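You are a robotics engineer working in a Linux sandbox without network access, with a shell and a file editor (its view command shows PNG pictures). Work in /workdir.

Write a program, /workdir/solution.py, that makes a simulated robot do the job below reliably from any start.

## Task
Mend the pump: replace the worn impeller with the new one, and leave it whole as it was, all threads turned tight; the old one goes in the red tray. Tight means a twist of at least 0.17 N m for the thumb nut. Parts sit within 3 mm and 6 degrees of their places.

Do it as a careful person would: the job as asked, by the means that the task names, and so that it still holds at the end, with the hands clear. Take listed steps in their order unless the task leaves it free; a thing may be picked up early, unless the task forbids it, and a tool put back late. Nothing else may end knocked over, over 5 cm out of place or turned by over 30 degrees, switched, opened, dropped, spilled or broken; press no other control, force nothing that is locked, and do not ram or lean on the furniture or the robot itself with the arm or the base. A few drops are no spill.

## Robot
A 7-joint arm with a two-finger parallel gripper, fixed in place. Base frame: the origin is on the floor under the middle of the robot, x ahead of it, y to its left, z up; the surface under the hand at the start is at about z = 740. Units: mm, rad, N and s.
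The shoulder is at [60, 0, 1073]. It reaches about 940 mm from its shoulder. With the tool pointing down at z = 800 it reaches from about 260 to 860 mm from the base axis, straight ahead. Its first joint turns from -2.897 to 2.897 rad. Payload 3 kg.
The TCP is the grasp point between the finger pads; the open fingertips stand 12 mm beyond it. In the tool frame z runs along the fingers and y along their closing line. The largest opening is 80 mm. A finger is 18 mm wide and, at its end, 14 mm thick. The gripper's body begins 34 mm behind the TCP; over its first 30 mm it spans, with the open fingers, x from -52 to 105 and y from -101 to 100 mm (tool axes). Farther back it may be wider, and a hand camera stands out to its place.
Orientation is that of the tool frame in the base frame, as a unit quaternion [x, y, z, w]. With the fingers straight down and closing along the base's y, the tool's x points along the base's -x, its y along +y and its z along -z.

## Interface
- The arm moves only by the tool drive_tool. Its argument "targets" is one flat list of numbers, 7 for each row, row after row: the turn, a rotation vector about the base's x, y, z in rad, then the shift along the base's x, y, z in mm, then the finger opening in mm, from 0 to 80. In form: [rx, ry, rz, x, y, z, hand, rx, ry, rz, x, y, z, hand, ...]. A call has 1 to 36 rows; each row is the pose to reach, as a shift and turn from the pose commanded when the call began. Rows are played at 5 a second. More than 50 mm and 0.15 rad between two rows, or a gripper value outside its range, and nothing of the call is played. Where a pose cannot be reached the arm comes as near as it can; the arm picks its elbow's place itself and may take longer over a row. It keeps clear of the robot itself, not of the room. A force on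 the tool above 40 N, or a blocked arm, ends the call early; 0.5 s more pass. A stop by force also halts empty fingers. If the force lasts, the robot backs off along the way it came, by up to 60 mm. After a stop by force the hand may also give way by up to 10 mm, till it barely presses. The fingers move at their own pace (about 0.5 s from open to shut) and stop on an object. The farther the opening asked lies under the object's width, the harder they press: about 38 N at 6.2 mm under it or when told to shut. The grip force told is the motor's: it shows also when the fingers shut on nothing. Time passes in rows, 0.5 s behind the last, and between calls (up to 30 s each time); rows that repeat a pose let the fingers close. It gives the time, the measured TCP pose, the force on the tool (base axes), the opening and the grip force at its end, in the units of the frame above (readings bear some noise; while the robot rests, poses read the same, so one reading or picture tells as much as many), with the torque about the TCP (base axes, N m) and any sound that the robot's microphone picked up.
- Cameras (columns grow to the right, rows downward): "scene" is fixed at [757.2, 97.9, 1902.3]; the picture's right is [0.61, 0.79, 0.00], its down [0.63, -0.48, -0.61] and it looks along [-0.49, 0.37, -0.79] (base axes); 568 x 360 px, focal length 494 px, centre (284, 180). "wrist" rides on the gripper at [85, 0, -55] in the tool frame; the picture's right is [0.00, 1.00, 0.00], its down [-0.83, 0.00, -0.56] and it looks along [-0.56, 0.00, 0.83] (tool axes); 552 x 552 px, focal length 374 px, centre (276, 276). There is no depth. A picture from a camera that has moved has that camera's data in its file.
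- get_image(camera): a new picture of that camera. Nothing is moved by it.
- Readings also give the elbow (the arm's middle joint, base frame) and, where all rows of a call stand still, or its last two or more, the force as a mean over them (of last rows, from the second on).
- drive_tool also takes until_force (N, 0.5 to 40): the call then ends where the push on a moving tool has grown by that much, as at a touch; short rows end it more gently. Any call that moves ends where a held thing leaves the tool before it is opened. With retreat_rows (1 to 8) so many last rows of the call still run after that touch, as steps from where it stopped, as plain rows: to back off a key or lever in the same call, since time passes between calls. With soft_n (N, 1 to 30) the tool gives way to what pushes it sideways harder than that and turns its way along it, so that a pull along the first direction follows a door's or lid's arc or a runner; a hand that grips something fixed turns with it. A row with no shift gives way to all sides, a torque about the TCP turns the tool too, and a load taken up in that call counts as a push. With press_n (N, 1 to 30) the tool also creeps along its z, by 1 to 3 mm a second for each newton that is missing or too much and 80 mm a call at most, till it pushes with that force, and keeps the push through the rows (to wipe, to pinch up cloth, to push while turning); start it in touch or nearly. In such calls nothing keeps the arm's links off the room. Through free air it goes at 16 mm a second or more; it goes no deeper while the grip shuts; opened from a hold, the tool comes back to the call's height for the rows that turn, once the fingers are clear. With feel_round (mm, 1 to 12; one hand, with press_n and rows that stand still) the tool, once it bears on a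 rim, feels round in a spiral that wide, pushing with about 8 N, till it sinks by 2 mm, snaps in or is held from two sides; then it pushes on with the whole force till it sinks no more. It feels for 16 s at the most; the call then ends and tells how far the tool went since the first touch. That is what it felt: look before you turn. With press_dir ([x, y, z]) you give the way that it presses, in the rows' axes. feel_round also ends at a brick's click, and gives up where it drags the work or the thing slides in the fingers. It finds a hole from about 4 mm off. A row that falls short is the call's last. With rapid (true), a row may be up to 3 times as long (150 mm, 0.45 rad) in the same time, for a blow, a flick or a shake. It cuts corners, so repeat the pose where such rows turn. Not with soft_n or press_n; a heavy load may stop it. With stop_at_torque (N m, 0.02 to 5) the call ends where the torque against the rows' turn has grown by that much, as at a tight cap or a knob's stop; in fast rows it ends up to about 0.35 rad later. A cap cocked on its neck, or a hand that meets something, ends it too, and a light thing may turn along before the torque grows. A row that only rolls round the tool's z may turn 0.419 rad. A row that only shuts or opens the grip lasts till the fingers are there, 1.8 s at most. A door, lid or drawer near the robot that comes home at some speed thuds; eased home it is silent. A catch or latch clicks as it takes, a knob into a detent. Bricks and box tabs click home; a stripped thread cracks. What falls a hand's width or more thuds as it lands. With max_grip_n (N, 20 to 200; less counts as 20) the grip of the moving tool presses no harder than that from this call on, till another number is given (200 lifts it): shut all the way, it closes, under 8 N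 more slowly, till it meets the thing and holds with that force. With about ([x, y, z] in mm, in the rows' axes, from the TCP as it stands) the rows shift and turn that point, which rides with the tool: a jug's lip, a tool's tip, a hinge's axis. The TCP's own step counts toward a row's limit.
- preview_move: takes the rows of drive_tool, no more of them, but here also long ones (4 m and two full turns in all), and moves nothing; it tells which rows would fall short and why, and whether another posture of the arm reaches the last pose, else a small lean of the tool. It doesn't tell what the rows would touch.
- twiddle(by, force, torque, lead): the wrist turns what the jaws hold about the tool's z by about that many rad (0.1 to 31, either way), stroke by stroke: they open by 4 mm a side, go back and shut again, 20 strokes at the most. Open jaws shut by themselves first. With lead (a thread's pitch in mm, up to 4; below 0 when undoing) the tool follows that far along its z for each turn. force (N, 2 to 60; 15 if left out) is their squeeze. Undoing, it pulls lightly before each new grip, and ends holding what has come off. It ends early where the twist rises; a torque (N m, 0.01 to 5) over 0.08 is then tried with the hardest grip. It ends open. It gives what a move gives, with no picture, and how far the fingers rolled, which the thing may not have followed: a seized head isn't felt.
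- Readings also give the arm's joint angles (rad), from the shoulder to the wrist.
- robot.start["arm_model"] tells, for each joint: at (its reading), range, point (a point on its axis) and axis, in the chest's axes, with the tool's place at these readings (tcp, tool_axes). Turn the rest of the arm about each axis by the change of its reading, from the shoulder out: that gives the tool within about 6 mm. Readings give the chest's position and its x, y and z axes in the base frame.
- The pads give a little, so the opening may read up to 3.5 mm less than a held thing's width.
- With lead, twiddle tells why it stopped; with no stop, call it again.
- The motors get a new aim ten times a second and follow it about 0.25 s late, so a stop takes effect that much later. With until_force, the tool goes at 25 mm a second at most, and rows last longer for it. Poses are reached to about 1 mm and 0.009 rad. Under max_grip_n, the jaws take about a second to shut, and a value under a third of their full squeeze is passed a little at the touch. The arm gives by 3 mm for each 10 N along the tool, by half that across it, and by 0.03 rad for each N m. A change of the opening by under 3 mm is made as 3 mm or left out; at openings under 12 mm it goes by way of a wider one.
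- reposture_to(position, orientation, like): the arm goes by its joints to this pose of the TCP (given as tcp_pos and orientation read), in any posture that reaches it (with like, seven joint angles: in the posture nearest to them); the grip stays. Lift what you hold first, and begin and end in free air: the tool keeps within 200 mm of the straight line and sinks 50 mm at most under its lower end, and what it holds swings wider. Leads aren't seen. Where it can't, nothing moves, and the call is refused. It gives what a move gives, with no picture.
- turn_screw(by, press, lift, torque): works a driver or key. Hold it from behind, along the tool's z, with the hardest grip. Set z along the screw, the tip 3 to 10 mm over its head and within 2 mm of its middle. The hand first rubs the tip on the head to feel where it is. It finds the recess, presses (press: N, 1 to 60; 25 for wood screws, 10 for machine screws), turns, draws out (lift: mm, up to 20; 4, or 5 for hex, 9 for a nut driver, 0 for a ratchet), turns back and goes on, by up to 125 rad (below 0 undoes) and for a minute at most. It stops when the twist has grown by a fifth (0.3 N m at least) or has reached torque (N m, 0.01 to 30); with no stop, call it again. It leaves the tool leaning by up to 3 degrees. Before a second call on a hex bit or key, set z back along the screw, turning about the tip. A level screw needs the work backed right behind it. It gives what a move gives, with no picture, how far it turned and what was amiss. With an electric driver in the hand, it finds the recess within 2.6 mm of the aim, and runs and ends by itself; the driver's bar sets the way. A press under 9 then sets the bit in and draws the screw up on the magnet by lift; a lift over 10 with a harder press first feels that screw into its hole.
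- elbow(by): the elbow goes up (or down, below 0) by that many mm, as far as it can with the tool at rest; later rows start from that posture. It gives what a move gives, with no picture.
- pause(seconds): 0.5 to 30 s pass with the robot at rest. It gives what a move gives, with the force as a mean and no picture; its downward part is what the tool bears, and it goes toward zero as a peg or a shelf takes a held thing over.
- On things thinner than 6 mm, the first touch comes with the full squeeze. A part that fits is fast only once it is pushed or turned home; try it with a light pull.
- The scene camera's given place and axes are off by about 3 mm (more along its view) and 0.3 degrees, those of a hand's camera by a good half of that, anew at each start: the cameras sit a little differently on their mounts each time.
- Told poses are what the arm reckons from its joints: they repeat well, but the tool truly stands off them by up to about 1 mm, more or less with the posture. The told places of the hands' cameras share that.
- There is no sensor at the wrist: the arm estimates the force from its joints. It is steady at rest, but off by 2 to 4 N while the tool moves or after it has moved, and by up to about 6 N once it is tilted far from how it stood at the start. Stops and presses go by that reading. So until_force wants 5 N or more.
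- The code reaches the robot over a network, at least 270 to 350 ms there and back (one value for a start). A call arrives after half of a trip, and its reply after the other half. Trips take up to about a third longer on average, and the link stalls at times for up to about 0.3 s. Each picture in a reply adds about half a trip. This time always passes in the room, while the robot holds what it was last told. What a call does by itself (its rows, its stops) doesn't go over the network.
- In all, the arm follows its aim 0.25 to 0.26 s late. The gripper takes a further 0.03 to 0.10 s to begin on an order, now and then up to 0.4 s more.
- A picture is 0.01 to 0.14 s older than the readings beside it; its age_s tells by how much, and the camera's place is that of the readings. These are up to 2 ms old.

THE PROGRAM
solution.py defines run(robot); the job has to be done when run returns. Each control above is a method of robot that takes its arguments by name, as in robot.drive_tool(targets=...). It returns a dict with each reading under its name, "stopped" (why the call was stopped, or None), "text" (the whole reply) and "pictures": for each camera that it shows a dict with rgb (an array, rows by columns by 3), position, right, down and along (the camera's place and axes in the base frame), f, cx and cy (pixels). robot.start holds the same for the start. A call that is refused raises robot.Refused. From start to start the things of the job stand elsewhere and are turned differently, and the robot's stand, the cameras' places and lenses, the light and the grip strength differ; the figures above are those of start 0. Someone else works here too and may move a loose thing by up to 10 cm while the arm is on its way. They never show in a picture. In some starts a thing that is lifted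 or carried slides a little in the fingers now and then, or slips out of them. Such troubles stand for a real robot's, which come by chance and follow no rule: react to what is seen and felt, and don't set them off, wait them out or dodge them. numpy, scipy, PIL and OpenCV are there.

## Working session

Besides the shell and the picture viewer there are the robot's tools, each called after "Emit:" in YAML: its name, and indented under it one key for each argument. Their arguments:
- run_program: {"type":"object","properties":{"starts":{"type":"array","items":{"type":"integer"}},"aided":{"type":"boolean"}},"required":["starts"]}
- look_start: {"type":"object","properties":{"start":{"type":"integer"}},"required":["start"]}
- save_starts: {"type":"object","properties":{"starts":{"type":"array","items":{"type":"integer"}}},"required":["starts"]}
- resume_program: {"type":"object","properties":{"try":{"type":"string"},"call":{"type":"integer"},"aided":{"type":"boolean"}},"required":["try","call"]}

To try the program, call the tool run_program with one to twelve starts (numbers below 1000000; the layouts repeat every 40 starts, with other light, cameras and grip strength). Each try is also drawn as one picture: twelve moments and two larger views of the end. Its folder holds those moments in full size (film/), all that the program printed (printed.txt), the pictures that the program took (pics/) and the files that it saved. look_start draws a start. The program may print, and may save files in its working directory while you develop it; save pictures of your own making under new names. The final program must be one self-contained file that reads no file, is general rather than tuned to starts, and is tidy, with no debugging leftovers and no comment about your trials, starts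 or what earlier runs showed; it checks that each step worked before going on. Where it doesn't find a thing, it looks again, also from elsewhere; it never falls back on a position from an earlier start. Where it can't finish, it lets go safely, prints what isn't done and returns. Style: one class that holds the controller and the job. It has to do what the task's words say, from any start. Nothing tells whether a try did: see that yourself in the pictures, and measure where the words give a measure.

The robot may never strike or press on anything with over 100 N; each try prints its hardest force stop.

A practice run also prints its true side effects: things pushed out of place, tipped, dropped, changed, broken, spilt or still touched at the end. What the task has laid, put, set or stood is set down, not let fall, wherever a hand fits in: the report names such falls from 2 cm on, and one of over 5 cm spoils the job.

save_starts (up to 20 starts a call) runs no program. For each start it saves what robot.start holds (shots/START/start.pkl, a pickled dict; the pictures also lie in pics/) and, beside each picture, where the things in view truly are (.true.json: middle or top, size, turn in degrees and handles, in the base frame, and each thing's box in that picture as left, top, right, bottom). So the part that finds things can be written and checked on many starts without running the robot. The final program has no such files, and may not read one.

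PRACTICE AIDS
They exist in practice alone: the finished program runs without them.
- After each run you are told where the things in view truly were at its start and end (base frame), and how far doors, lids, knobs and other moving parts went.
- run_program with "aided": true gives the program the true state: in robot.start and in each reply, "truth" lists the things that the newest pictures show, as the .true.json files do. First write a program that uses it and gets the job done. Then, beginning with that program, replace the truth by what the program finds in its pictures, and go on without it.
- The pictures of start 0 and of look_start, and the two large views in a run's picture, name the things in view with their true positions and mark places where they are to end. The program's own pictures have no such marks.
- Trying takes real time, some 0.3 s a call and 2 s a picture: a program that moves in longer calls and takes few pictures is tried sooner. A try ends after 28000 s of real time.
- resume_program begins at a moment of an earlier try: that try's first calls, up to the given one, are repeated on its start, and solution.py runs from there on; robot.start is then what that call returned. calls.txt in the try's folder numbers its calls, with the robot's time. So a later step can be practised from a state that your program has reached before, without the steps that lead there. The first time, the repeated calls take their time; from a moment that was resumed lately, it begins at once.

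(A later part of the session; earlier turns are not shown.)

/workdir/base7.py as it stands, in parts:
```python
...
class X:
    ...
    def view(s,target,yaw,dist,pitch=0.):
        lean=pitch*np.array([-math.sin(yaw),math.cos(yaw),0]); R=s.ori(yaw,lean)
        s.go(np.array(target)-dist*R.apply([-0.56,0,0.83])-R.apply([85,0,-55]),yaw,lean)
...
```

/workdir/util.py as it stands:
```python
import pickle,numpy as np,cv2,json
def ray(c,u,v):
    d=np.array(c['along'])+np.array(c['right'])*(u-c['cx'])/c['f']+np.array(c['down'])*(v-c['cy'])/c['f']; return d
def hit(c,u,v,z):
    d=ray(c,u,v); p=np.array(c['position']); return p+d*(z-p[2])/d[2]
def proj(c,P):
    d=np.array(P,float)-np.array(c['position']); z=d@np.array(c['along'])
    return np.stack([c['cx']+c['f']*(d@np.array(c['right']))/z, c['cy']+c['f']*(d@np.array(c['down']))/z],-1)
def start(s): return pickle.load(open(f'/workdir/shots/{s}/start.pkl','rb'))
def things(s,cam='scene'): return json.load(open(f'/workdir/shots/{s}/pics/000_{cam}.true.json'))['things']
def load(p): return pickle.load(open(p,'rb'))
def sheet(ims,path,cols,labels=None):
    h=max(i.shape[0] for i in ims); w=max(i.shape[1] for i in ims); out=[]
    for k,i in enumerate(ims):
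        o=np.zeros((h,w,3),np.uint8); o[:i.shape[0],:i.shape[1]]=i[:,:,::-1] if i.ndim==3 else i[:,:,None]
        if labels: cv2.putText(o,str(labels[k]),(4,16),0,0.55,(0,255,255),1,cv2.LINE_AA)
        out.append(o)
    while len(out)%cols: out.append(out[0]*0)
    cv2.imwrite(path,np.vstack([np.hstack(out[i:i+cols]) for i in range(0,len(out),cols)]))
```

View /workdir/tmp/b.png

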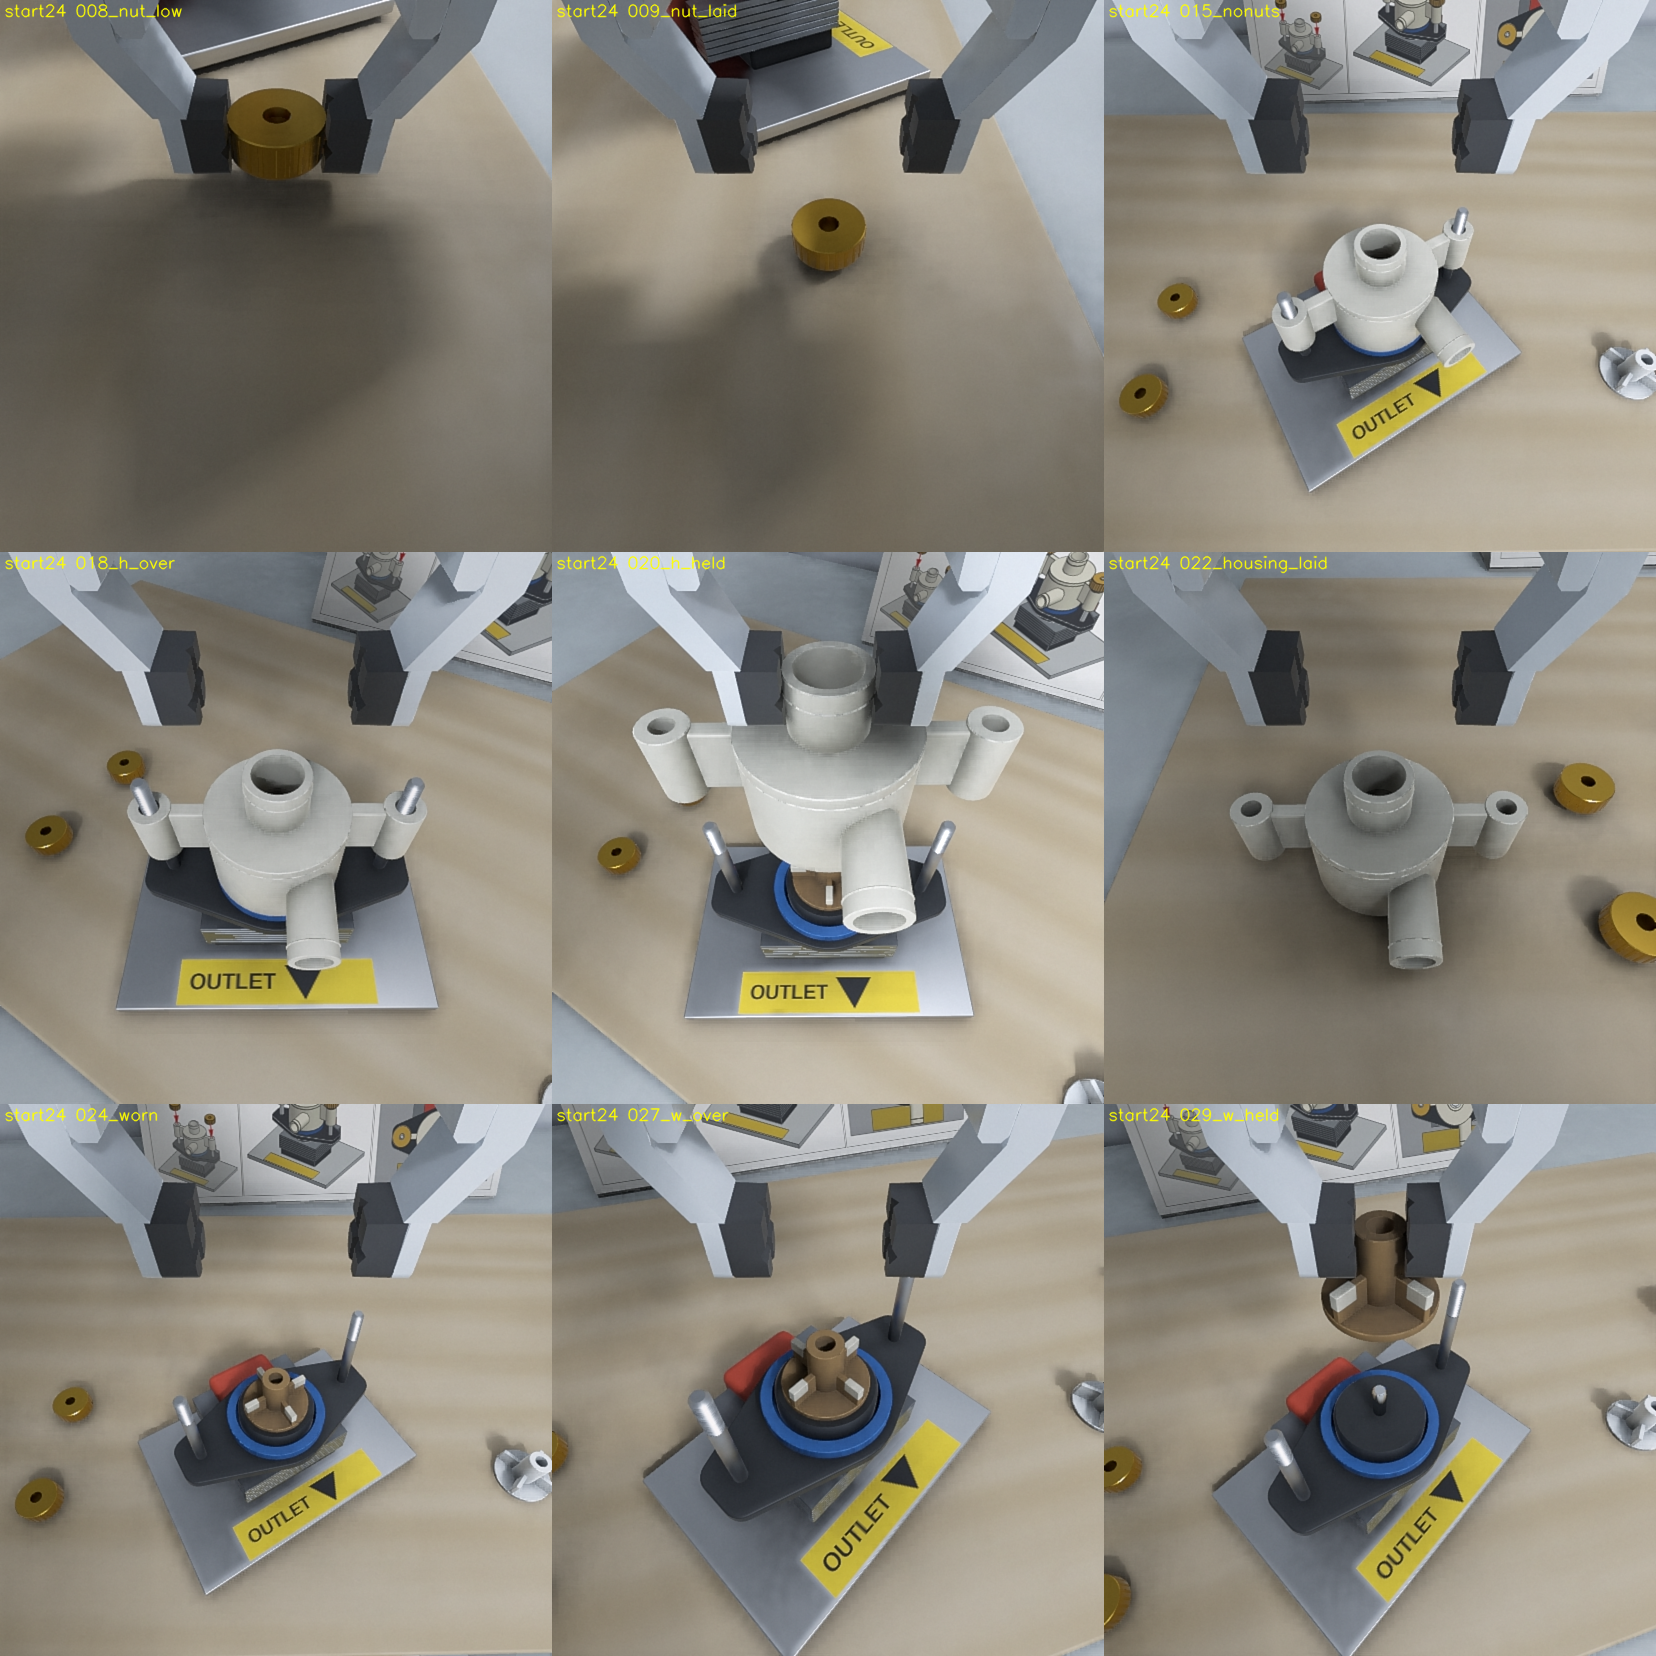

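View /workdir/tmp/a.png

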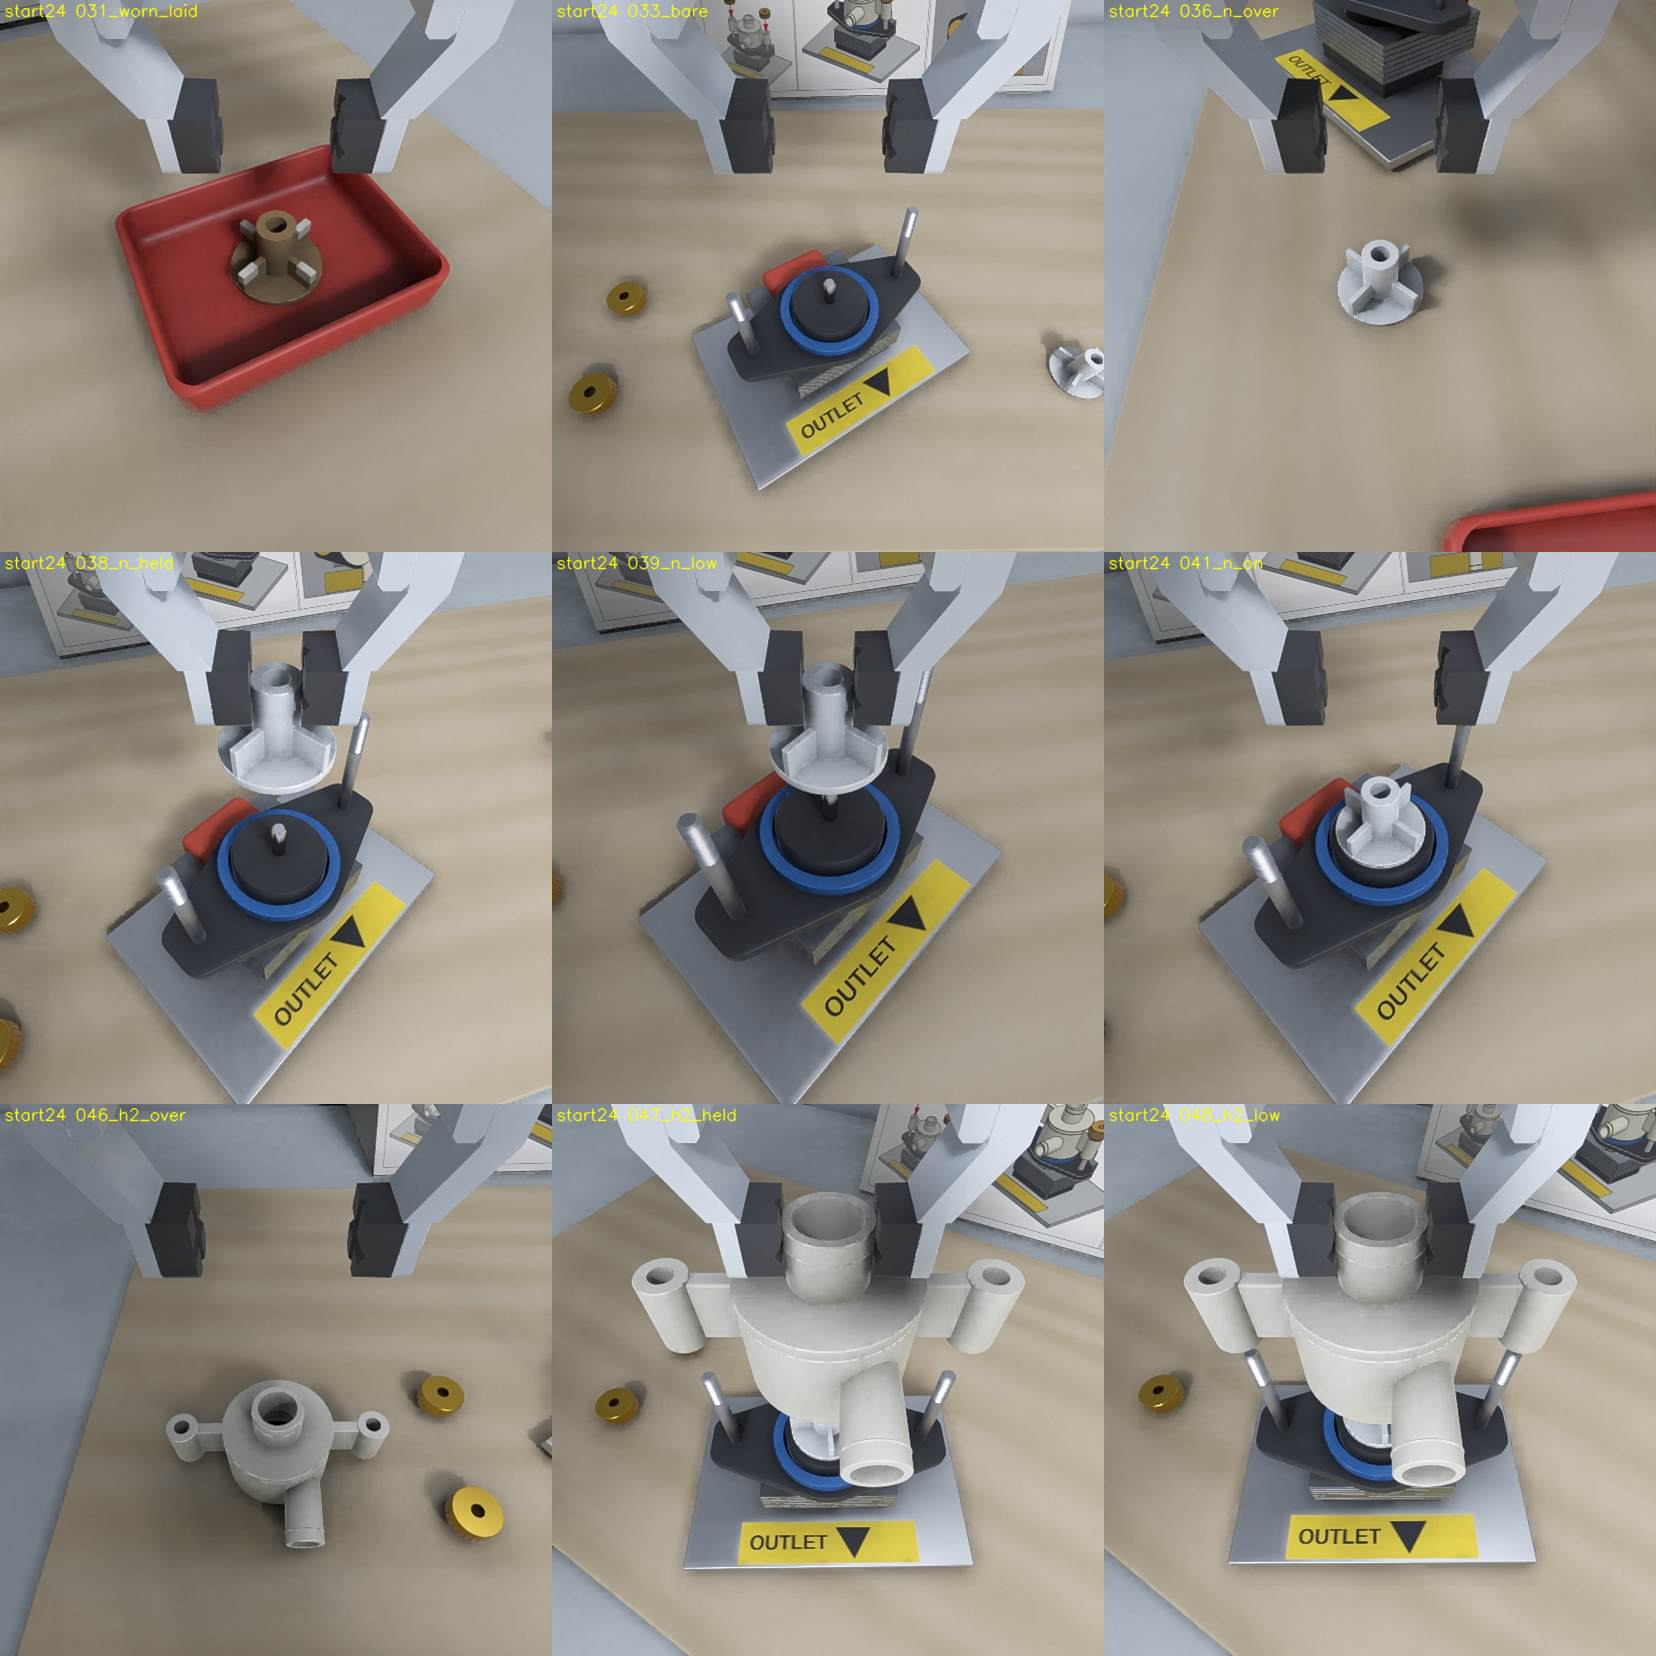

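```bash
cd /workdir && python -c "
from util import *
import glob,collections
C=collections.Counter()
for p in glob.glob('shots/*/pics/000_scene.true.json'):
    for t in json.load(open(p))['things']:
        C[(t['name'],tuple(t.get('foot_top_z',[])),tuple(t['size']))]+=1
for k,v in sorted(C.items()): print(k,v)
s=start(0); print(s.keys())
import numpy as np
print([ (round(start(k)['pictures']['wrist']['f']),start(k)['pictures']['wrist']['rgb'].shape) for k in range(0,12)])
"
cat > crop.py <<'EOF'
from util import *
import glob
def crop(run,i,P,half,size=500):
    d=load(glob.glob(f'runs/{run}/my_{i:03d}_*.pkl')[0]); u,v=proj(d,P) if len(P)==3 else P
    s=size/(2*half); M=np.array([[-s,0,size/2+s*u],[0,-s,size/2+s*v]])
    return cv2.warpAffine(d['rgb'],M,(size,size),flags=cv2.INTER_CUBIC)
if __name__=='__main__':
    r='020_start24'
    sheet([crop(r,7,(276,415),75),crop(r,38,(276,385),85),crop(r,20,(276,380),110),crop(r,20,(430,350),75),crop(r,29,[91,608,820],70),crop(r,36,[258,583,760],60)],'tmp/a.png',3)
EOF
python crop.py
```

```text
('drain pump board', (740.0, 749.0), (800.0, 410.0, 9.0)) 14
('new impeller', (749.0, 774.0), (36.0, 36.0, 25.0)) 80
('pump housing', (811.0, 867.0), (112.0, 80.0, 56.0)) 80
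('pump motor', (749.0, 863.0), (160.0, 110.0, 114.0)) 80
('pump seal', (805.0, 811.0), (56.0, 56.0, 6.0)) 68
('red tray', (), (90.0, 70.0)) 80
('thumb nut', (849.0, 863.0), (25.0, 25.0, 14.0)) 160
('tray', (749.0, 771.0), (100.0, 80.0, 22.0)) 22
('worn impeller', (817.0, 842.0), (36.0, 36.0, 25.0)) 1
dict_keys(['stopped', 'text', 'time_s', 'tcp_pos', 'orientation', 'ft_force', 'torque', 'width', 'finger_force', 'joint angles', 'elbow', 'chest position', 'chest axes', 'pictures', 'arm_model'])
[(374, (552, 552, 3)), (374, (552, 552, 3)), (374, (552, 552, 3)), (374, (552, 552, 3)), (374, (552, 552, 3)), (374, (552, 552, 3)), (374, (552, 552, 3)), (374, (552, 552, 3)), (374, (552, 552, 3)), (374, (552, 552, 3)), (374, (552, 552, 3)), (374, (552, 552, 3))]
```

View /workdir/tmp/a.png

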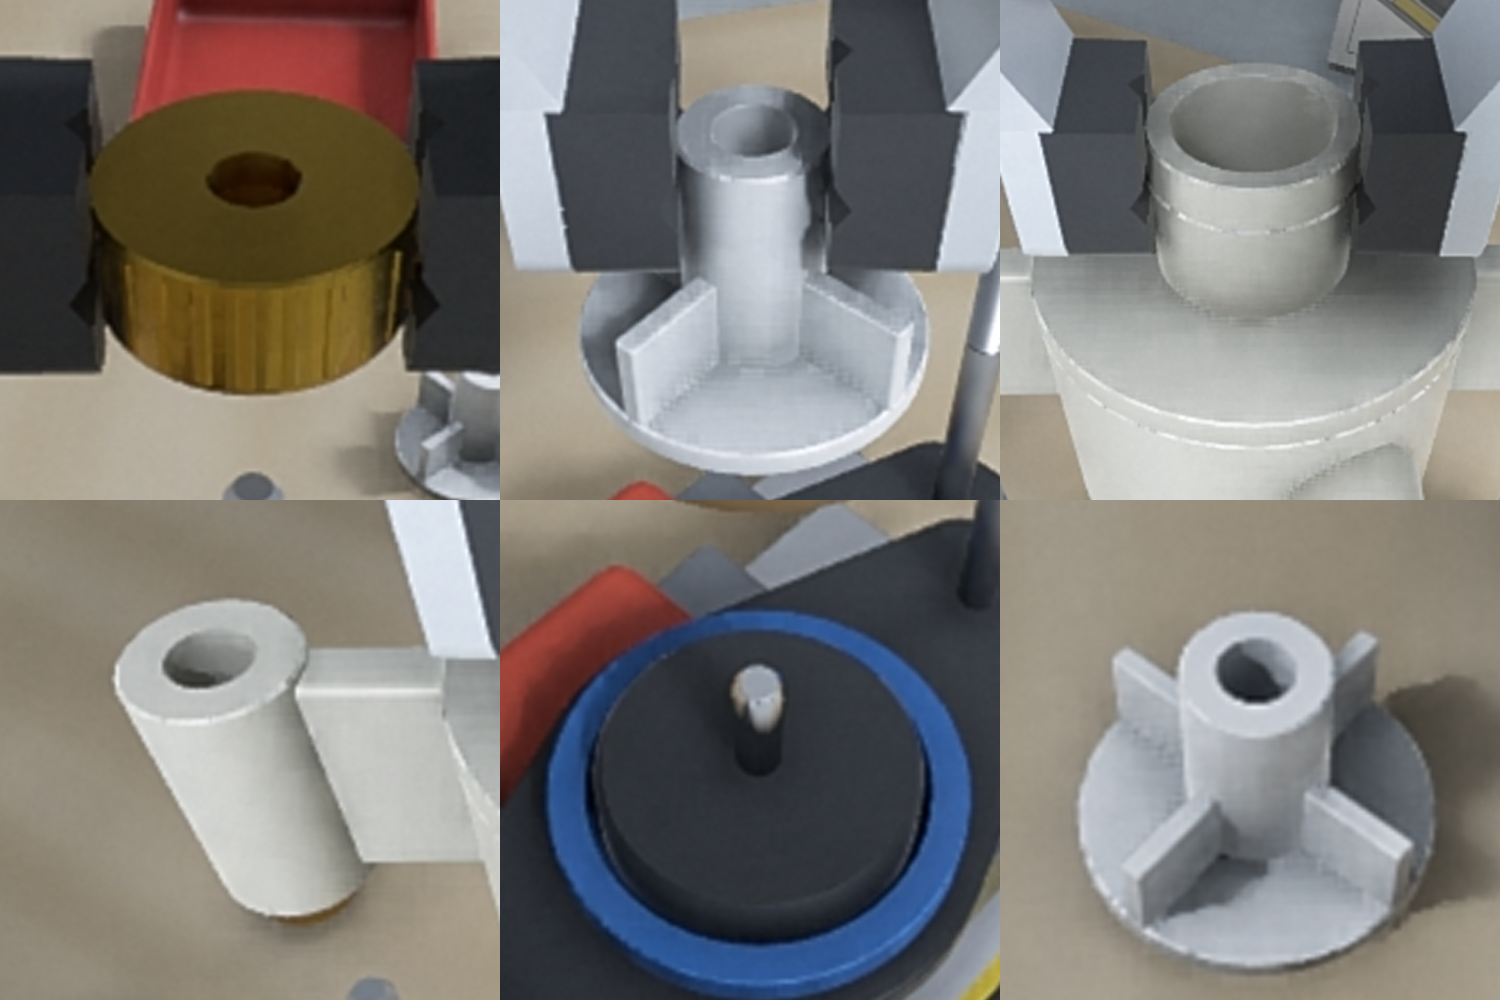

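```bash
cd /workdir && cat > vis.py <<'EOF'
import math
import cv2
import numpy as np
from scipy.spatial.transform import Rotation as Rot

def frame(at=(0, 0, 0), turn=(0, 0, 0)):
    m = np.eye(4); m[:3, :3] = Rot.from_rotvec(turn).as_matrix(); m[:3, 3] = at
    return m
def inverse(m):
    r = np.eye(4); r[:3, :3] = m[:3, :3].T; r[:3, 3] = -m[:3, :3].T @ m[:3, 3]
    return r
def moved(m, points): return points @ m[:3, :3].T + m[:3, 3]

def tube(x, y, z0, z1, radius, bore=0, marks='top bottom side'):
    return dict(pose=frame((x, y, (z0 + z1) / 2)), half=np.array([radius, radius, (z1 - z0) / 2]), round=True, bore=bore, marks=marks)
def block(x0, x1, y0, y1, z0, z1, marks=''):
    lo, hi = np.array([x0, y0, z0], float), np.array([x1, y1, z1], float)
    return dict(pose=frame((lo + hi) / 2), half=(hi - lo) / 2, round=False, bore=0, marks=marks)
def placed(solids, pose): return [dict(s, pose=pose @ s['pose']) for s in solids]

def outline(solid, eye):
    a, b, h = solid['half']; marks = solid['marks']; pts, tans = [], []
    def line(p, q):
        p, q = np.array(p), np.array(q); n = max(2, round(np.linalg.norm(q - p) / 4))
        pts.append(p + (q - p) * ((np.arange(n) + .5) / n)[:, None]); tans.append(np.tile((q - p) / np.linalg.norm(q - p), (n, 1)))
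    for z in [z for z, name in ((h, 'top'), (-h, 'bottom')) if name in marks]:
        if solid['round']:
            for r in filter(None, (a, solid['bore'] if (eye[2] - z) * z > 0 else 0)):
                n = 12 + 4 * int(r / 2.3); t = np.arange(n) * 2 * math.pi / n
                pts.append(np.c_[r * np.cos(t), r * np.sin(t), np.full(n, z)]); tans.append(np.c_[-np.sin(t), np.cos(t), np.zeros(n)])
        else:
            c = [(a, b, z), (-a, b, z), (-a, -b, z), (a, -b, z)]
            for i in range(4): line(c[i - 1], c[i])
    d = math.hypot(eye[0], eye[1])
    if 'side' in marks and d > a * 1.2:
        for s in (-1, 1):
            t = math.atan2(eye[1], eye[0]) + s * math.acos(a / d)
            line((a * math.cos(t), a * math.sin(t), -h), (a * math.cos(t), a * math.sin(t), h))
    return (np.vstack(pts), np.vstack(tans)) if pts else (np.zeros((0, 3)), np.zeros((0, 3)))

def hidden(solid, points, eye):
    back = inverse(solid['pose']); p = moved(back, points); d = moved(back, eye) - p + 1e-9
    half = solid['half'] - 0.25
    if half.min() <= 0: return np.zeros(len(p), bool)
    t0, t1 = (-half - p) / d, (half - p) / d
    enter, leave = np.minimum(t0, t1).max(1), np.maximum(t0, t1).min(1)
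    if solid['round']:
        dd = (d[:, :2] ** 2).sum(1); mid = -(p[:, :2] * d[:, :2]).sum(1) / dd
        span = np.sqrt(np.maximum(mid ** 2 - ((p[:, :2] ** 2).sum(1) - half[0] ** 2) / dd, 0))
        enter, leave = np.maximum(enter, mid - span), np.minimum(leave, mid + span)
    return np.maximum(enter, 0) < np.minimum(leave, 1)

def prepare(d):
    v = dict(f=d['f'], centre=np.array([d['cx'], d['cy']]) - .5, rgb=d['rgb'])
    v['told'] = np.eye(4); v['told'][:3, :3] = Rot.from_matrix(np.c_[d['right'], d['down'], d['along']]).as_matrix(); v['told'][:3, 3] = d['position']
    v['tool'] = frame(d['tcp'], Rot.from_quat(d['quat']).as_rotvec())
    w = d['width'] / 2 + 0.5
    v['fingers'] = placed([block(-10, 10, w, w + 70, -80, 13), block(-10, 10, -w - 70, -w, -80, 13)], v['tool'])
    im = cv2.GaussianBlur(d['rgb'].astype(np.float32), (0, 0), 0.7)
    gx, gy = cv2.Sobel(im, -1, 1, 0) / 8, cv2.Sobel(im, -1, 0, 1) / 8
    v['grad'] = (gx, gy)
    xx, yy, xy = (gx * gx).sum(2), (gy * gy).sum(2), (gx * gy).sum(2)
    floor = (0.03 * im.mean(2) + 3) ** 2
    v['field'] = np.dstack([xx - yy, 2 * xy]) / (xx + yy + floor)[..., None]
    return v

def pixels(view, cam, points):
    p = moved(inverse(cam), points)
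    return view['centre'] + view['f'] * p[..., :2] / np.maximum(p[..., 2:], 1)
def sample(image, uv):
    uv = uv.astype(np.float32)
    return cv2.remap(image, uv[..., 0], uv[..., 1], cv2.INTER_LINEAR)
def seen_edges(view, cam, solids, others=()):
    eye = cam[:3, 3]; P, T, I = [], [], []
    for i, s in enumerate(solids):
        p, t = outline(s, moved(inverse(s['pose']), eye)); P.append(moved(s['pose'], p)); T.append(t @ s['pose'][:3, :3].T); I += [i] * len(p)
    P, T = np.vstack(P), np.vstack(T); uv = pixels(view, cam, P)
    ok = (uv > 4).all(1) & (uv < np.array(view['rgb'].shape[1::-1]) - 5).all(1)
    for s in [*solids, *others, *view['fingers']]: ok &= ~hidden(s, P, eye)
    d = pixels(view, cam, P + .1 * T) - uv; n = np.c_[-d[:, 1], d[:, 0]] / (np.linalg.norm(d, axis=1)[:, None] + 1e-9)
    return P, n, ok, np.array(I)
def support(view, uv, n, key='field'):
    f = sample(view[key], uv)
    return f[..., 0] * (n[:, 0] ** 2 - n[:, 1] ** 2) + f[..., 1] * 2 * n[:, 0] * n[:, 1]
def edge_offsets(view, uv, n, reach):
    s = np.arange(-2 * reach - .5, 2 * reach + .6, .5); at = uv[:, None] + s[:, None] * n[:, None]
    gx, gy = (sample(g, at) for g in view['grad'])
    across = np.linalg.norm(gx * n[:, 0, None, None] + gy * n[:, 1, None, None], axis=2)
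    along = np.linalg.norm(gy * n[:, 0, None, None] - gx * n[:, 1, None, None], axis=2)
    a, b, c = across[:, :-2], across[:, 1:-1], across[:, 2:]
    merit = ((b >= a) & (b > c)) * np.maximum(b - along[:, 1:-1], 0) / (b + 12) * np.exp(-.5 * (s[1:-1] / reach) ** 2)
    k = merit.argmax(1); i = np.arange(len(k)); a, b, c = a[i, k], b[i, k], c[i, k]
    return s[k + 1] + .25 * (c - a) / np.maximum(2 * b - a - c, 1e-6) * (merit[i, k] > 0), merit[i, k]
def draw(view, cam, solids, others=(), scale=2, box=None):
    P, n, ok, _ = seen_edges(view, cam, solids, others); uv = pixels(view, cam, P[ok])
    im = cv2.resize(view['rgb'], None, fx=scale, fy=scale, interpolation=cv2.INTER_CUBIC)
    for u in (uv + .5) * scale - .5: cv2.circle(im, tuple(np.round(u * 16).astype(int)), 16, (255, 0, 255), -1, cv2.LINE_AA, 4)
    if box:
        c = (uv.min(0) + uv.max(0)) / 2 * scale; im = cv2.getRectSubPix(im, (box, box), (float(c[0]), float(c[1])))
    return np.ascontiguousarray(im[::-1, ::-1])
EOF
cat > dims.py <<'EOF'
from vis import *
from util import load,sheet
import glob
D0=dict(plate_h=6,px=80,py=55,lx=50,ly0=-52,ly1=-30,seal_r=28,seal_b=23,seal_t=62,stud_x=48,stud_r=3,body_r=28,body_t=40,neck_r=12,neck_b=9.3,neck_t=56,ear_r=7.5,ear_b=3.7,ear_t=38,ear_0=12,
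 out_x=15,out_z=20,out_r=11,out_b=8,out_y=-52,nut_r=12.5,nut_b=3.2,nut_h=14,disc_r=18,disc_t=2.5,hub_r=7,hub_b=3.5,hub_t=25,shaft_r=3,lcx=0)
def shapes(D):
    g=type('g',(),D)
    base=[block(-g.px,g.px,-g.py,g.py,0,g.plate_h,'top'),block(g.lcx-g.lx,g.lcx+g.lx,g.ly0,g.ly1,g.plate_h,g.plate_h+.1,'top'),block(-35,35,-28,28,6,50),block(-25,25,20,50,6,48),block(-62,62,-17,17,50,56),tube(0,0,50,56,34,marks=''),
      tube(0,0,56,g.seal_t,g.seal_r,g.seal_b,'top bottom'),tube(0,0,56,68,21.5,marks=''),tube(g.stud_x,0,56,111,g.stud_r,marks='side'),tube(-g.stud_x,0,56,111,g.stud_r,marks='side')]
    out=tube(0,0,20,-g.out_y,g.out_r,g.out_b,'top side'); out['pose']=frame((g.out_x,0,g.out_z),(math.pi/2,0,0))@out['pose']
    hous=[tube(0,0,0,g.body_t,g.body_r),tube(0,0,g.body_t,g.neck_t,g.neck_r,g.neck_b,'top side'),tube(g.stud_x,0,g.ear_0,g.ear_t,g.ear_r,g.ear_b),tube(-g.stud_x,0,g.ear_0,g.ear_t,g.ear_r,g.ear_b),block(-44,44,-3,3,g.ear_0+4,g.ear_t-2),out]
    nut=[tube(0,0,0,g.nut_h,g.nut_r,g.nut_b)]
    imp=[tube(0,0,0,g.disc_t,g.disc_r,marks='top bottom'),tube(0,0,g.disc_t,g.hub_t,g.hub_r,g.hub_b,'top side')]
    return base,hous,nut,imp
def tpose(t,z=None):
    c=np.array(t['centre'],float); y=math.radians(t['yaw'])
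    if t['name']=='pump housing': c[:2]+=12*np.array([-math.sin(y),math.cos(y)])
    return frame((c[0],c[1],t['foot_top_z'][0]),(0,0,y))
if __name__=='__main__':
    base,hous,nut,imp=shapes(D0); ims=[]
    for i in (3,15,33,18,22,36):
        d=load(glob.glob(f'runs/020_start24/my_{i:03d}_*.pkl')[0]); v=prepare(d); S=[]
        for t in d['truth']:
            m={'pump motor':base,'pump housing':hous,'thumb nut':nut,'new impeller':imp}.get(t['name'])
            if m and (i not in (22,36) or m is not base) and (i in (22,36) or np.hypot(t['centre'][0]-91,t['centre'][1]-608)<70): S+=placed(m,tpose(t))
        ims.append(draw(v,v['told'],S,scale=2,box=600))
        print(np.round((inverse(v['tool'])@v['told'])[:3].ravel(),3))
    sheet(ims,'tmp/a.png',3)
    for r in ('020_start8','020_start5'):
        v=prepare(load(glob.glob(f'runs/{r}/my_003_*.pkl')[0])); print(np.round((inverse(v['tool'])@v['told'])[:3].ravel(),3))
EOF
python dims.py
```

```text
[-5.0000e-03 -8.2700e-01 -5.6300e-01  8.4420e+01  1.0000e+00 -2.0000e-03
 -5.0000e-03  3.8600e-01  3.0000e-03 -5.6300e-01  8.2700e-01 -5.5407e+01]
[-2.0000e-03 -8.2700e-01 -5.6300e-01  8.4558e+01  1.0000e+00 -0.0000e+00
 -2.0000e-03 -5.7200e-01  2.0000e-03 -5.6300e-01  8.2700e-01 -5.5479e+01]
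[-5.0000e-03 -8.2700e-01 -5.6200e-01  8.4661e+01  1.0000e+00 -4.0000e-03
 -4.0000e-03  1.9000e-01  1.0000e-03 -5.6200e-01  8.2700e-01 -5.5678e+01]
[-1.0000e-03 -8.2700e-01 -5.6200e-01  8.4715e+01  1.0000e+00 -1.0000e-03
 -0.0000e+00 -5.1100e-01  0.0000e+00 -5.6200e-01  8.2700e-01 -5.5719e+01]
[-1.0000e-03 -8.2700e-01 -5.6300e-01  8.4196e+01  1.0000e+00 -0.0000e+00
 -0.0000e+00 -2.9000e-01 -0.0000e+00 -5.6300e-01  8.2700e-01 -5.5821e+01]
[-1.0000e-03 -8.2800e-01 -5.6100e-01  8.5397e+01  1.0000e+00 -0.0000e+00
 -2.0000e-03 -1.9600e-01  1.0000e-03 -5.6100e-01  8.2800e-01 -5.4966e+01]
[-2.000e-03 -8.270e-01 -5.620e-01  8.466e+01  1.000e+00 -2.000e-03
 -0.000e+00 -7.800e-02 -1.000e-03 -5.620e-01  8.270e-01 -5.504e+01]
[-2.0000e-03 -8.2800e-01 -5.6100e-01  8.5111e+01  1.0000e+00 -4.0000e-03
  1.0000e-03  3.2600e-01 -3.0000e-03 -5.6100e-01  8.2800e-01 -5.5246e+01]
```

View /workdir/tmp/a.png

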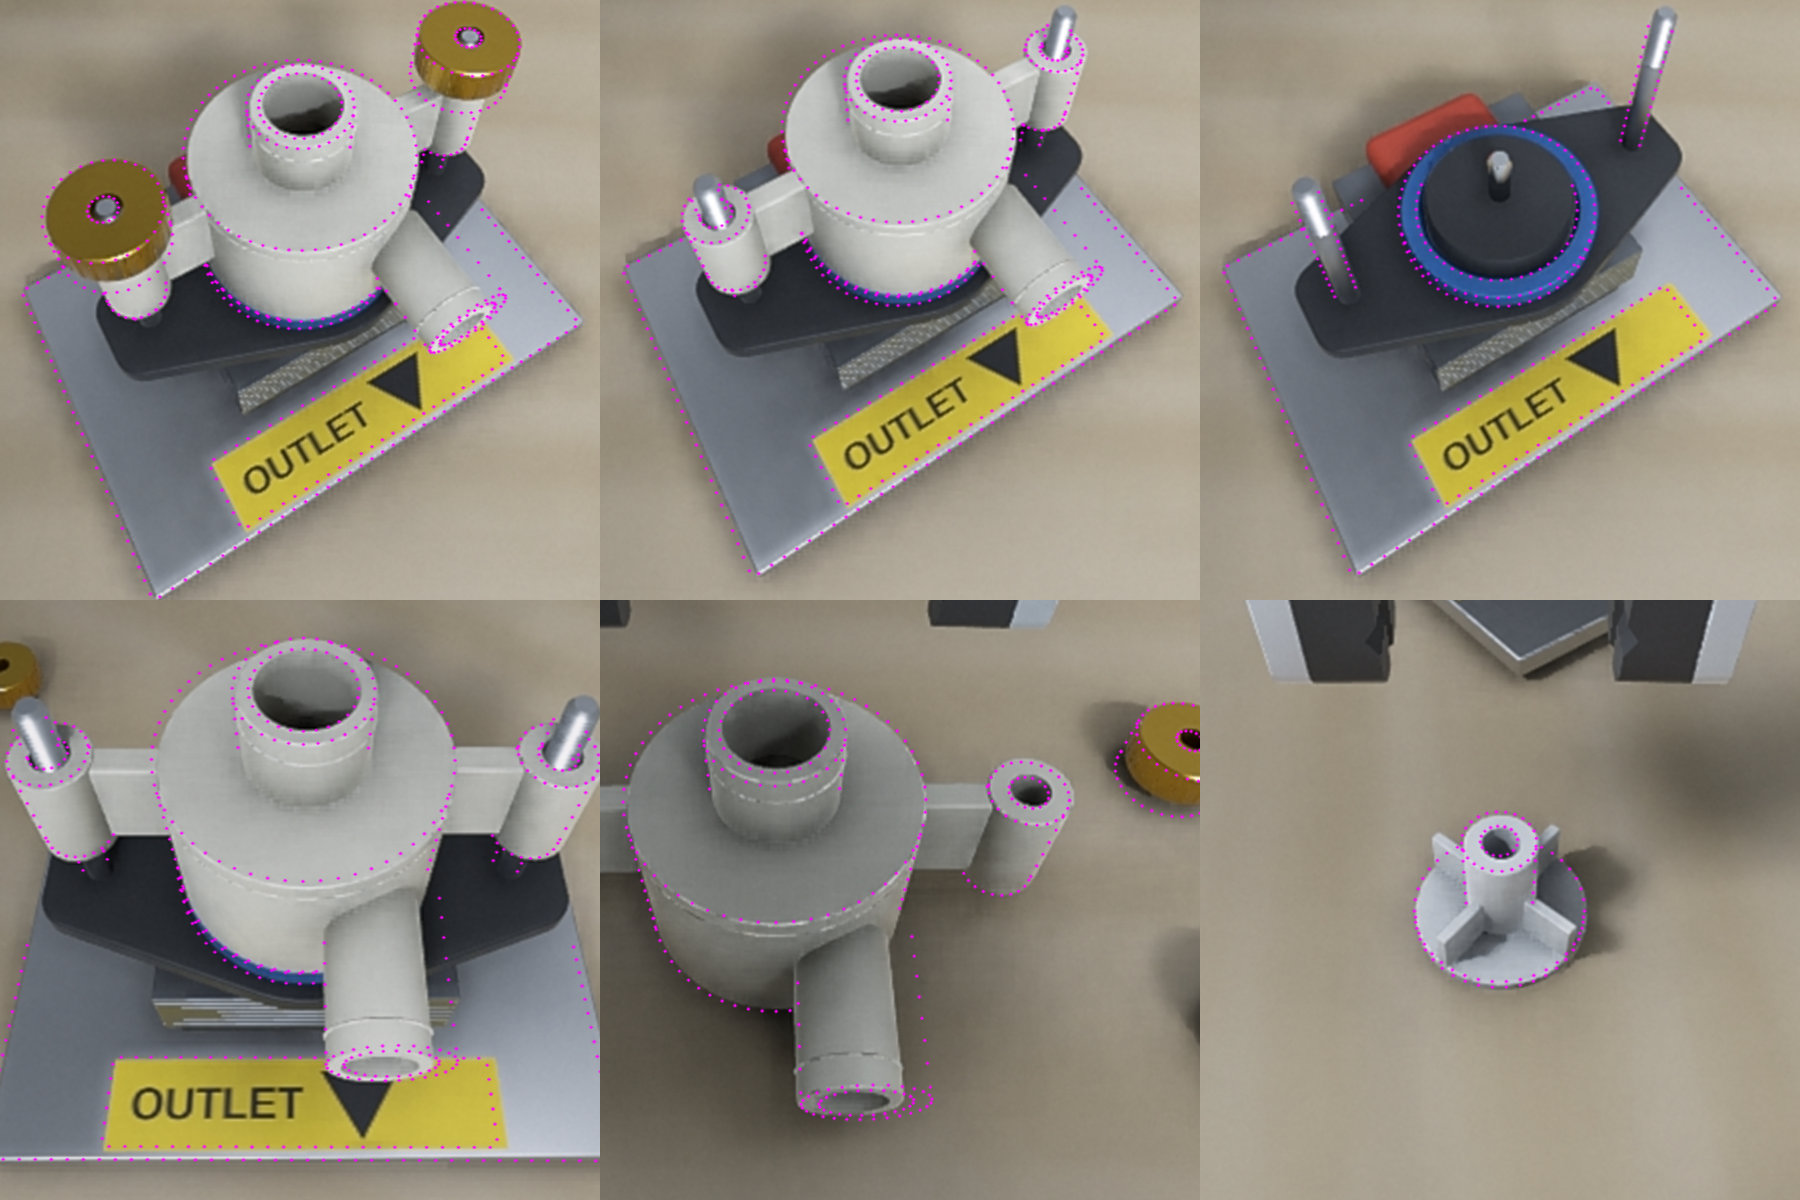

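```bash
cd /workdir && python - <<'EOF'
import re
s=open('vis.py').read()
s=s.replace("""    v['tool'] = frame(d['tcp'], Rot.from_quat(d['quat']).as_rotvec())
""","""    v['tool'] = v['told'] @ inverse(NOMINAL)
""")
s=s.replace("def prepare(d):","NOMINAL = np.array([[0, -.827, -.5622, 85], [1, 0, 0, 0], [0, -.5622, .827, -55], [0, 0, 0, 1]])\ndef prepare(d):")
open('vis.py','w').write(s)
EOF
cat > bundle.py <<'EOF'
from dims import *
import sys,time
run=sys.argv[1]
D=dict(D0); D.update(out_x=13,out_r=9,out_b=7,body_t=38.5,out_z=19)
names=list(D)
items=[]  # view, [(shape idx, pose key)]
poses={}
for p in sorted(glob.glob(f'runs/{run}/my_*.pkl')):
    tag=p.split('/')[-1][7:-4]; d=load(p); T={t['name']:t for t in d['truth']}
    if tag in ('whole','nonuts','bare','worn','h_over','new'):
        k=tag; poses.setdefault(k,tpose(T['pump motor']))
        L=[(0,k,np.eye(4))]
        if tag in ('whole','nonuts','h_over'): poses.setdefault(k+'H',tpose(T['pump housing'])); L.append((1,k+'H',np.eye(4)))
        if tag=='whole': L+=[(2,k,('stud',s)) for s in (-1,1)]
        if tag=='new': poses.setdefault('newI',tpose(T['new impeller'])); L.append((3,'newI',np.eye(4)))
        items.append((prepare(d),L))
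    elif tag in ('housing_laid','h2_over'):
        poses.setdefault('HL',tpose(T['pump housing'])); items.append((prepare(d),[(1,'HL',np.eye(4))]))
    elif tag=='n_over':
        poses['IL']=tpose(T['new impeller']); items.append((prepare(d),[(3,'IL',np.eye(4))]))
keys=list(poses)
x=np.r_[np.zeros(6),np.zeros(4*len(keys)),[D[n] for n in names]].astype(float); x0=x.copy()
sig=np.r_[[1.5]*3,[.003]*3,np.concatenate([[2,2,1 if k[-1] in 'HI' else .01,.03] for k in keys]),[3]*len(names)]
def build(x):
    Dd=dict(zip(names,x[6+4*len(keys):])); sh=shapes(Dd); mount=frame(x[:3],x[3:6]); out=[]
    for v,L in items:
        S=[]
        for si,k,rel in L:
            i=6+4*keys.index(k); M=poses[k]@frame(x[i:i+3],(0,0,x[i+3]))
            if isinstance(rel,tuple): rel=frame((rel[1]*Dd['stud_x'],0,100))
            S+=placed(sh[si],M@rel)
        out.append((v,v['told']@mount,S))
    return out
def pts(v,cam,S):
    eye=cam[:3,3]; return pixels(v,cam,np.vstack([moved(s['pose'],outline(s,moved(inverse(s['pose']),eye))[0]) for s in S]))
for reach in (4,3,2,1.5,1,1):
    B=build(x); E=[]
    for v,cam,S in B:
        P,n,ok,I=seen_edges(v,cam,S); uv=pixels(v,cam,P); o,w=edge_offsets(v,uv[ok],n[ok],reach); E.append((uv,n,ok,o,w))
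    r=np.concatenate([e[3] for e in E]); w=np.concatenate([e[4] for e in E]); J=np.zeros((len(r),len(x)))
    for j in range(len(x)):
        for h in (1e-3*sig[j],-1e-3*sig[j]):
            y=x.copy(); y[j]+=h
            try: J[:,j]=np.concatenate([((pts(*b)-e[0])*e[1]).sum(1)[e[2]] for b,e in zip(build(y),E)])/h; break
            except ValueError: pass
    dx=np.zeros(len(x))
    for _ in range(5):
        ww=w/(1+((r-J@dx)/(.4*reach))**2)
        dx=np.linalg.solve((J.T*ww)@J+np.diag(1/sig**2),(J.T*ww)@r-(x-x0)/sig**2)
    x+=dx
print(run,'med',np.median(abs(r[w>.1])),'mount',x[:3].round(2),(x[3:6]*1000).round(1))
print({k:x[6+4*i:10+4*i].round(2).tolist() for i,k in enumerate(keys)})
print({n:round(float(a),1) for n,a in zip(names,x[6+4*len(keys):])})
EOF
(time python bundle.py 020_start24) & python bundle.py 020_start5; wait; python bundle.py 020_start27
```

```text
020_start5 med 0.25155624136424826 mount [ 0.89 -1.47 -0.73] [-2.9 -1.8  2. ]
{'whole': [0.13, -1.05, -0.0, -0.0], 'wholeH': [-0.16, -0.43, -0.07, -0.0], 'nonuts': [-0.19, -0.7, 0.0, -0.0], 'nonutsH': [-0.23, -0.93, 0.24, -0.0], 'h_over': [-0.1, -1.01, 0.0, -0.01], 'h_overH': [-0.2, -1.15, 0.1, -0.0], 'HL': [-0.77, -0.93, 0.0, -0.01], 'worn': [-0.26, -0.69, 0.0, -0.0], 'bare': [-0.29, -0.75, -0.0, -0.0], 'IL': [1.37, -1.01, 0.0, -0.0], 'new': [-0.15, -0.68, 0.0, -0.0], 'newI': [0.85, 0.32, 1.94, 0.0]}
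{'plate_h': 8.2, 'px': 79.9, 'py': 54.9, 'lx': 50.3, 'ly0': -53.1, 'ly1': -31.2, 'seal_r': 28.2, 'seal_b': 23.3, 'seal_t': 61.9, 'stud_x': 48.4, 'stud_r': 3.0, 'body_r': 28.2, 'body_t': 37.8, 'neck_r': 12.2, 'neck_b': 9.0, 'neck_t': 56.3, 'ear_r': 8.1, 'ear_b': 3.9, 'ear_t': 38.1, 'ear_0': 12.5, 'out_x': 12.1, 'out_z': 19.8, 'out_r': 9.2, 'out_b': 6.5, 'out_y': -52.4, 'nut_r': 12.5, 'nut_b': 3.5, 'nut_h': 13.9, 'disc_r': 18.4, 'disc_t': 0.3, 'hub_r': 7.1, 'hub_b': 3.6, 'hub_t': 23.1, 'shaft_r': 3.0, 'lcx': 0.0}
020_start24 med 0.26760874015397906 mount [-0.2   0.19 -1.58] [-1.8  1.  -1.2]
{'whole': [1.36, -0.24, 0.0, 0.0], 'wholeH': [1.19, 0.26, -0.04, 0.0], 'nonuts': [1.36, 0.35, -0.0, 0.01], 'nonutsH': [0.72, -0.08, 0.12, 0.01], 'h_over': [1.39, 0.28, 0.0, 0.01], 'h_overH': [0.64, -0.11, 0.38, 0.01], 'HL': [0.66, 0.9, 0.0, 0.0], 'worn': [1.24, 0.21, 0.0, 0.01], 'bare': [1.24, 0.31, -0.0, 0.01], 'IL': [0.47, -1.03, 0.0, -0.0], 'new': [1.35, 0.28, 0.0, 0.01], 'newI': [-0.18, -0.56, 2.11, 0.0]}
{'plate_h': 8.1, 'px': 80.1, 'py': 55.4, 'lx': 50.5, 'ly0': -53.3, 'ly1': -31.2, 'seal_r': 28.3, 'seal_b': 23.3, 'seal_t': 62.0, 'stud_x': 48.6, 'stud_r': 3.1, 'body_r': 28.4, 'body_t': 38.0, 'neck_r': 12.1, 'neck_b': 9.0, 'neck_t': 56.5, 'ear_r': 8.1, 'ear_b': 3.9, 'ear_t': 38.2, 'ear_0': 12.3, 'out_x': 12.2, 'out_z': 19.8, 'out_r': 9.0, 'out_b': 8.4, 'out_y': -53.0, 'nut_r': 12.5, 'nut_b': 3.5, 'nut_h': 14.1, 'disc_r': 18.5, 'disc_t': 0.4, 'hub_r': 7.1, 'hub_b': 3.5, 'hub_t': 23.4, 'shaft_r': 3.0, 'lcx': -0.0}
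020_start27 med 0.2903059550573305 mount [ 0.83 -0.48 -0.08] [-1.4 -1.2  0.3]
{'whole': [-0.06, -0.19, 0.0, -0.01], 'wholeH': [0.08, -0.22, 0.15, -0.01], 'nonuts': [0.04, -0.52, -0.0, 0.0], 'nonutsH': [0.19, -0.28, 0.1, 0.0], 'h_over': [-0.07, -0.3, 0.0, 0.0], 'h_overH': [-0.03, -0.08, 0.17, 0.0], 'HL': [0.37, -0.3, 0.0, -0.01], 'worn': [-0.22, 0.17, 0.0, 0.0], 'bare': [-0.12, 0.14, 0.0, 0.0], 'IL': [0.76, -1.8, 0.0, 0.0], 'new': [-0.16, 0.05, -0.0, 0.0], 'newI': [0.07, 0.58, 2.42, 0.0]}
{'plate_h': 9.5, 'px': 79.6, 'py': 55.0, 'lx': 50.0, 'ly0': -52.9, 'ly1': -30.9, 'seal_r': 28.1, 'seal_b': 23.1, 'seal_t': 63.0, 'stud_x': 48.1, 'stud_r': 3.0, 'body_r': 28.2, 'body_t': 38.4, 'neck_r': 12.0, 'neck_b': 9.0, 'neck_t': 56.8, 'ear_r': 8.1, 'ear_b': 3.8, 'ear_t': 38.6, 'ear_0': 13.1, 'out_x': 12.0, 'out_z': 20.8, 'out_r': 9.1, 'out_b': 8.8, 'out_y': -52.4, 'nut_r': 12.4, 'nut_b': 2.1, 'nut_h': 14.7, 'disc_r': 18.5, 'disc_t': 0.3, 'hub_r': 7.1, 'hub_b': 3.5, 'hub_t': 23.3, 'shaft_r': 3.0, 'lcx': 0.1}
real	0m15.749s
user	0m14.128s
sys	0m0.517s
```

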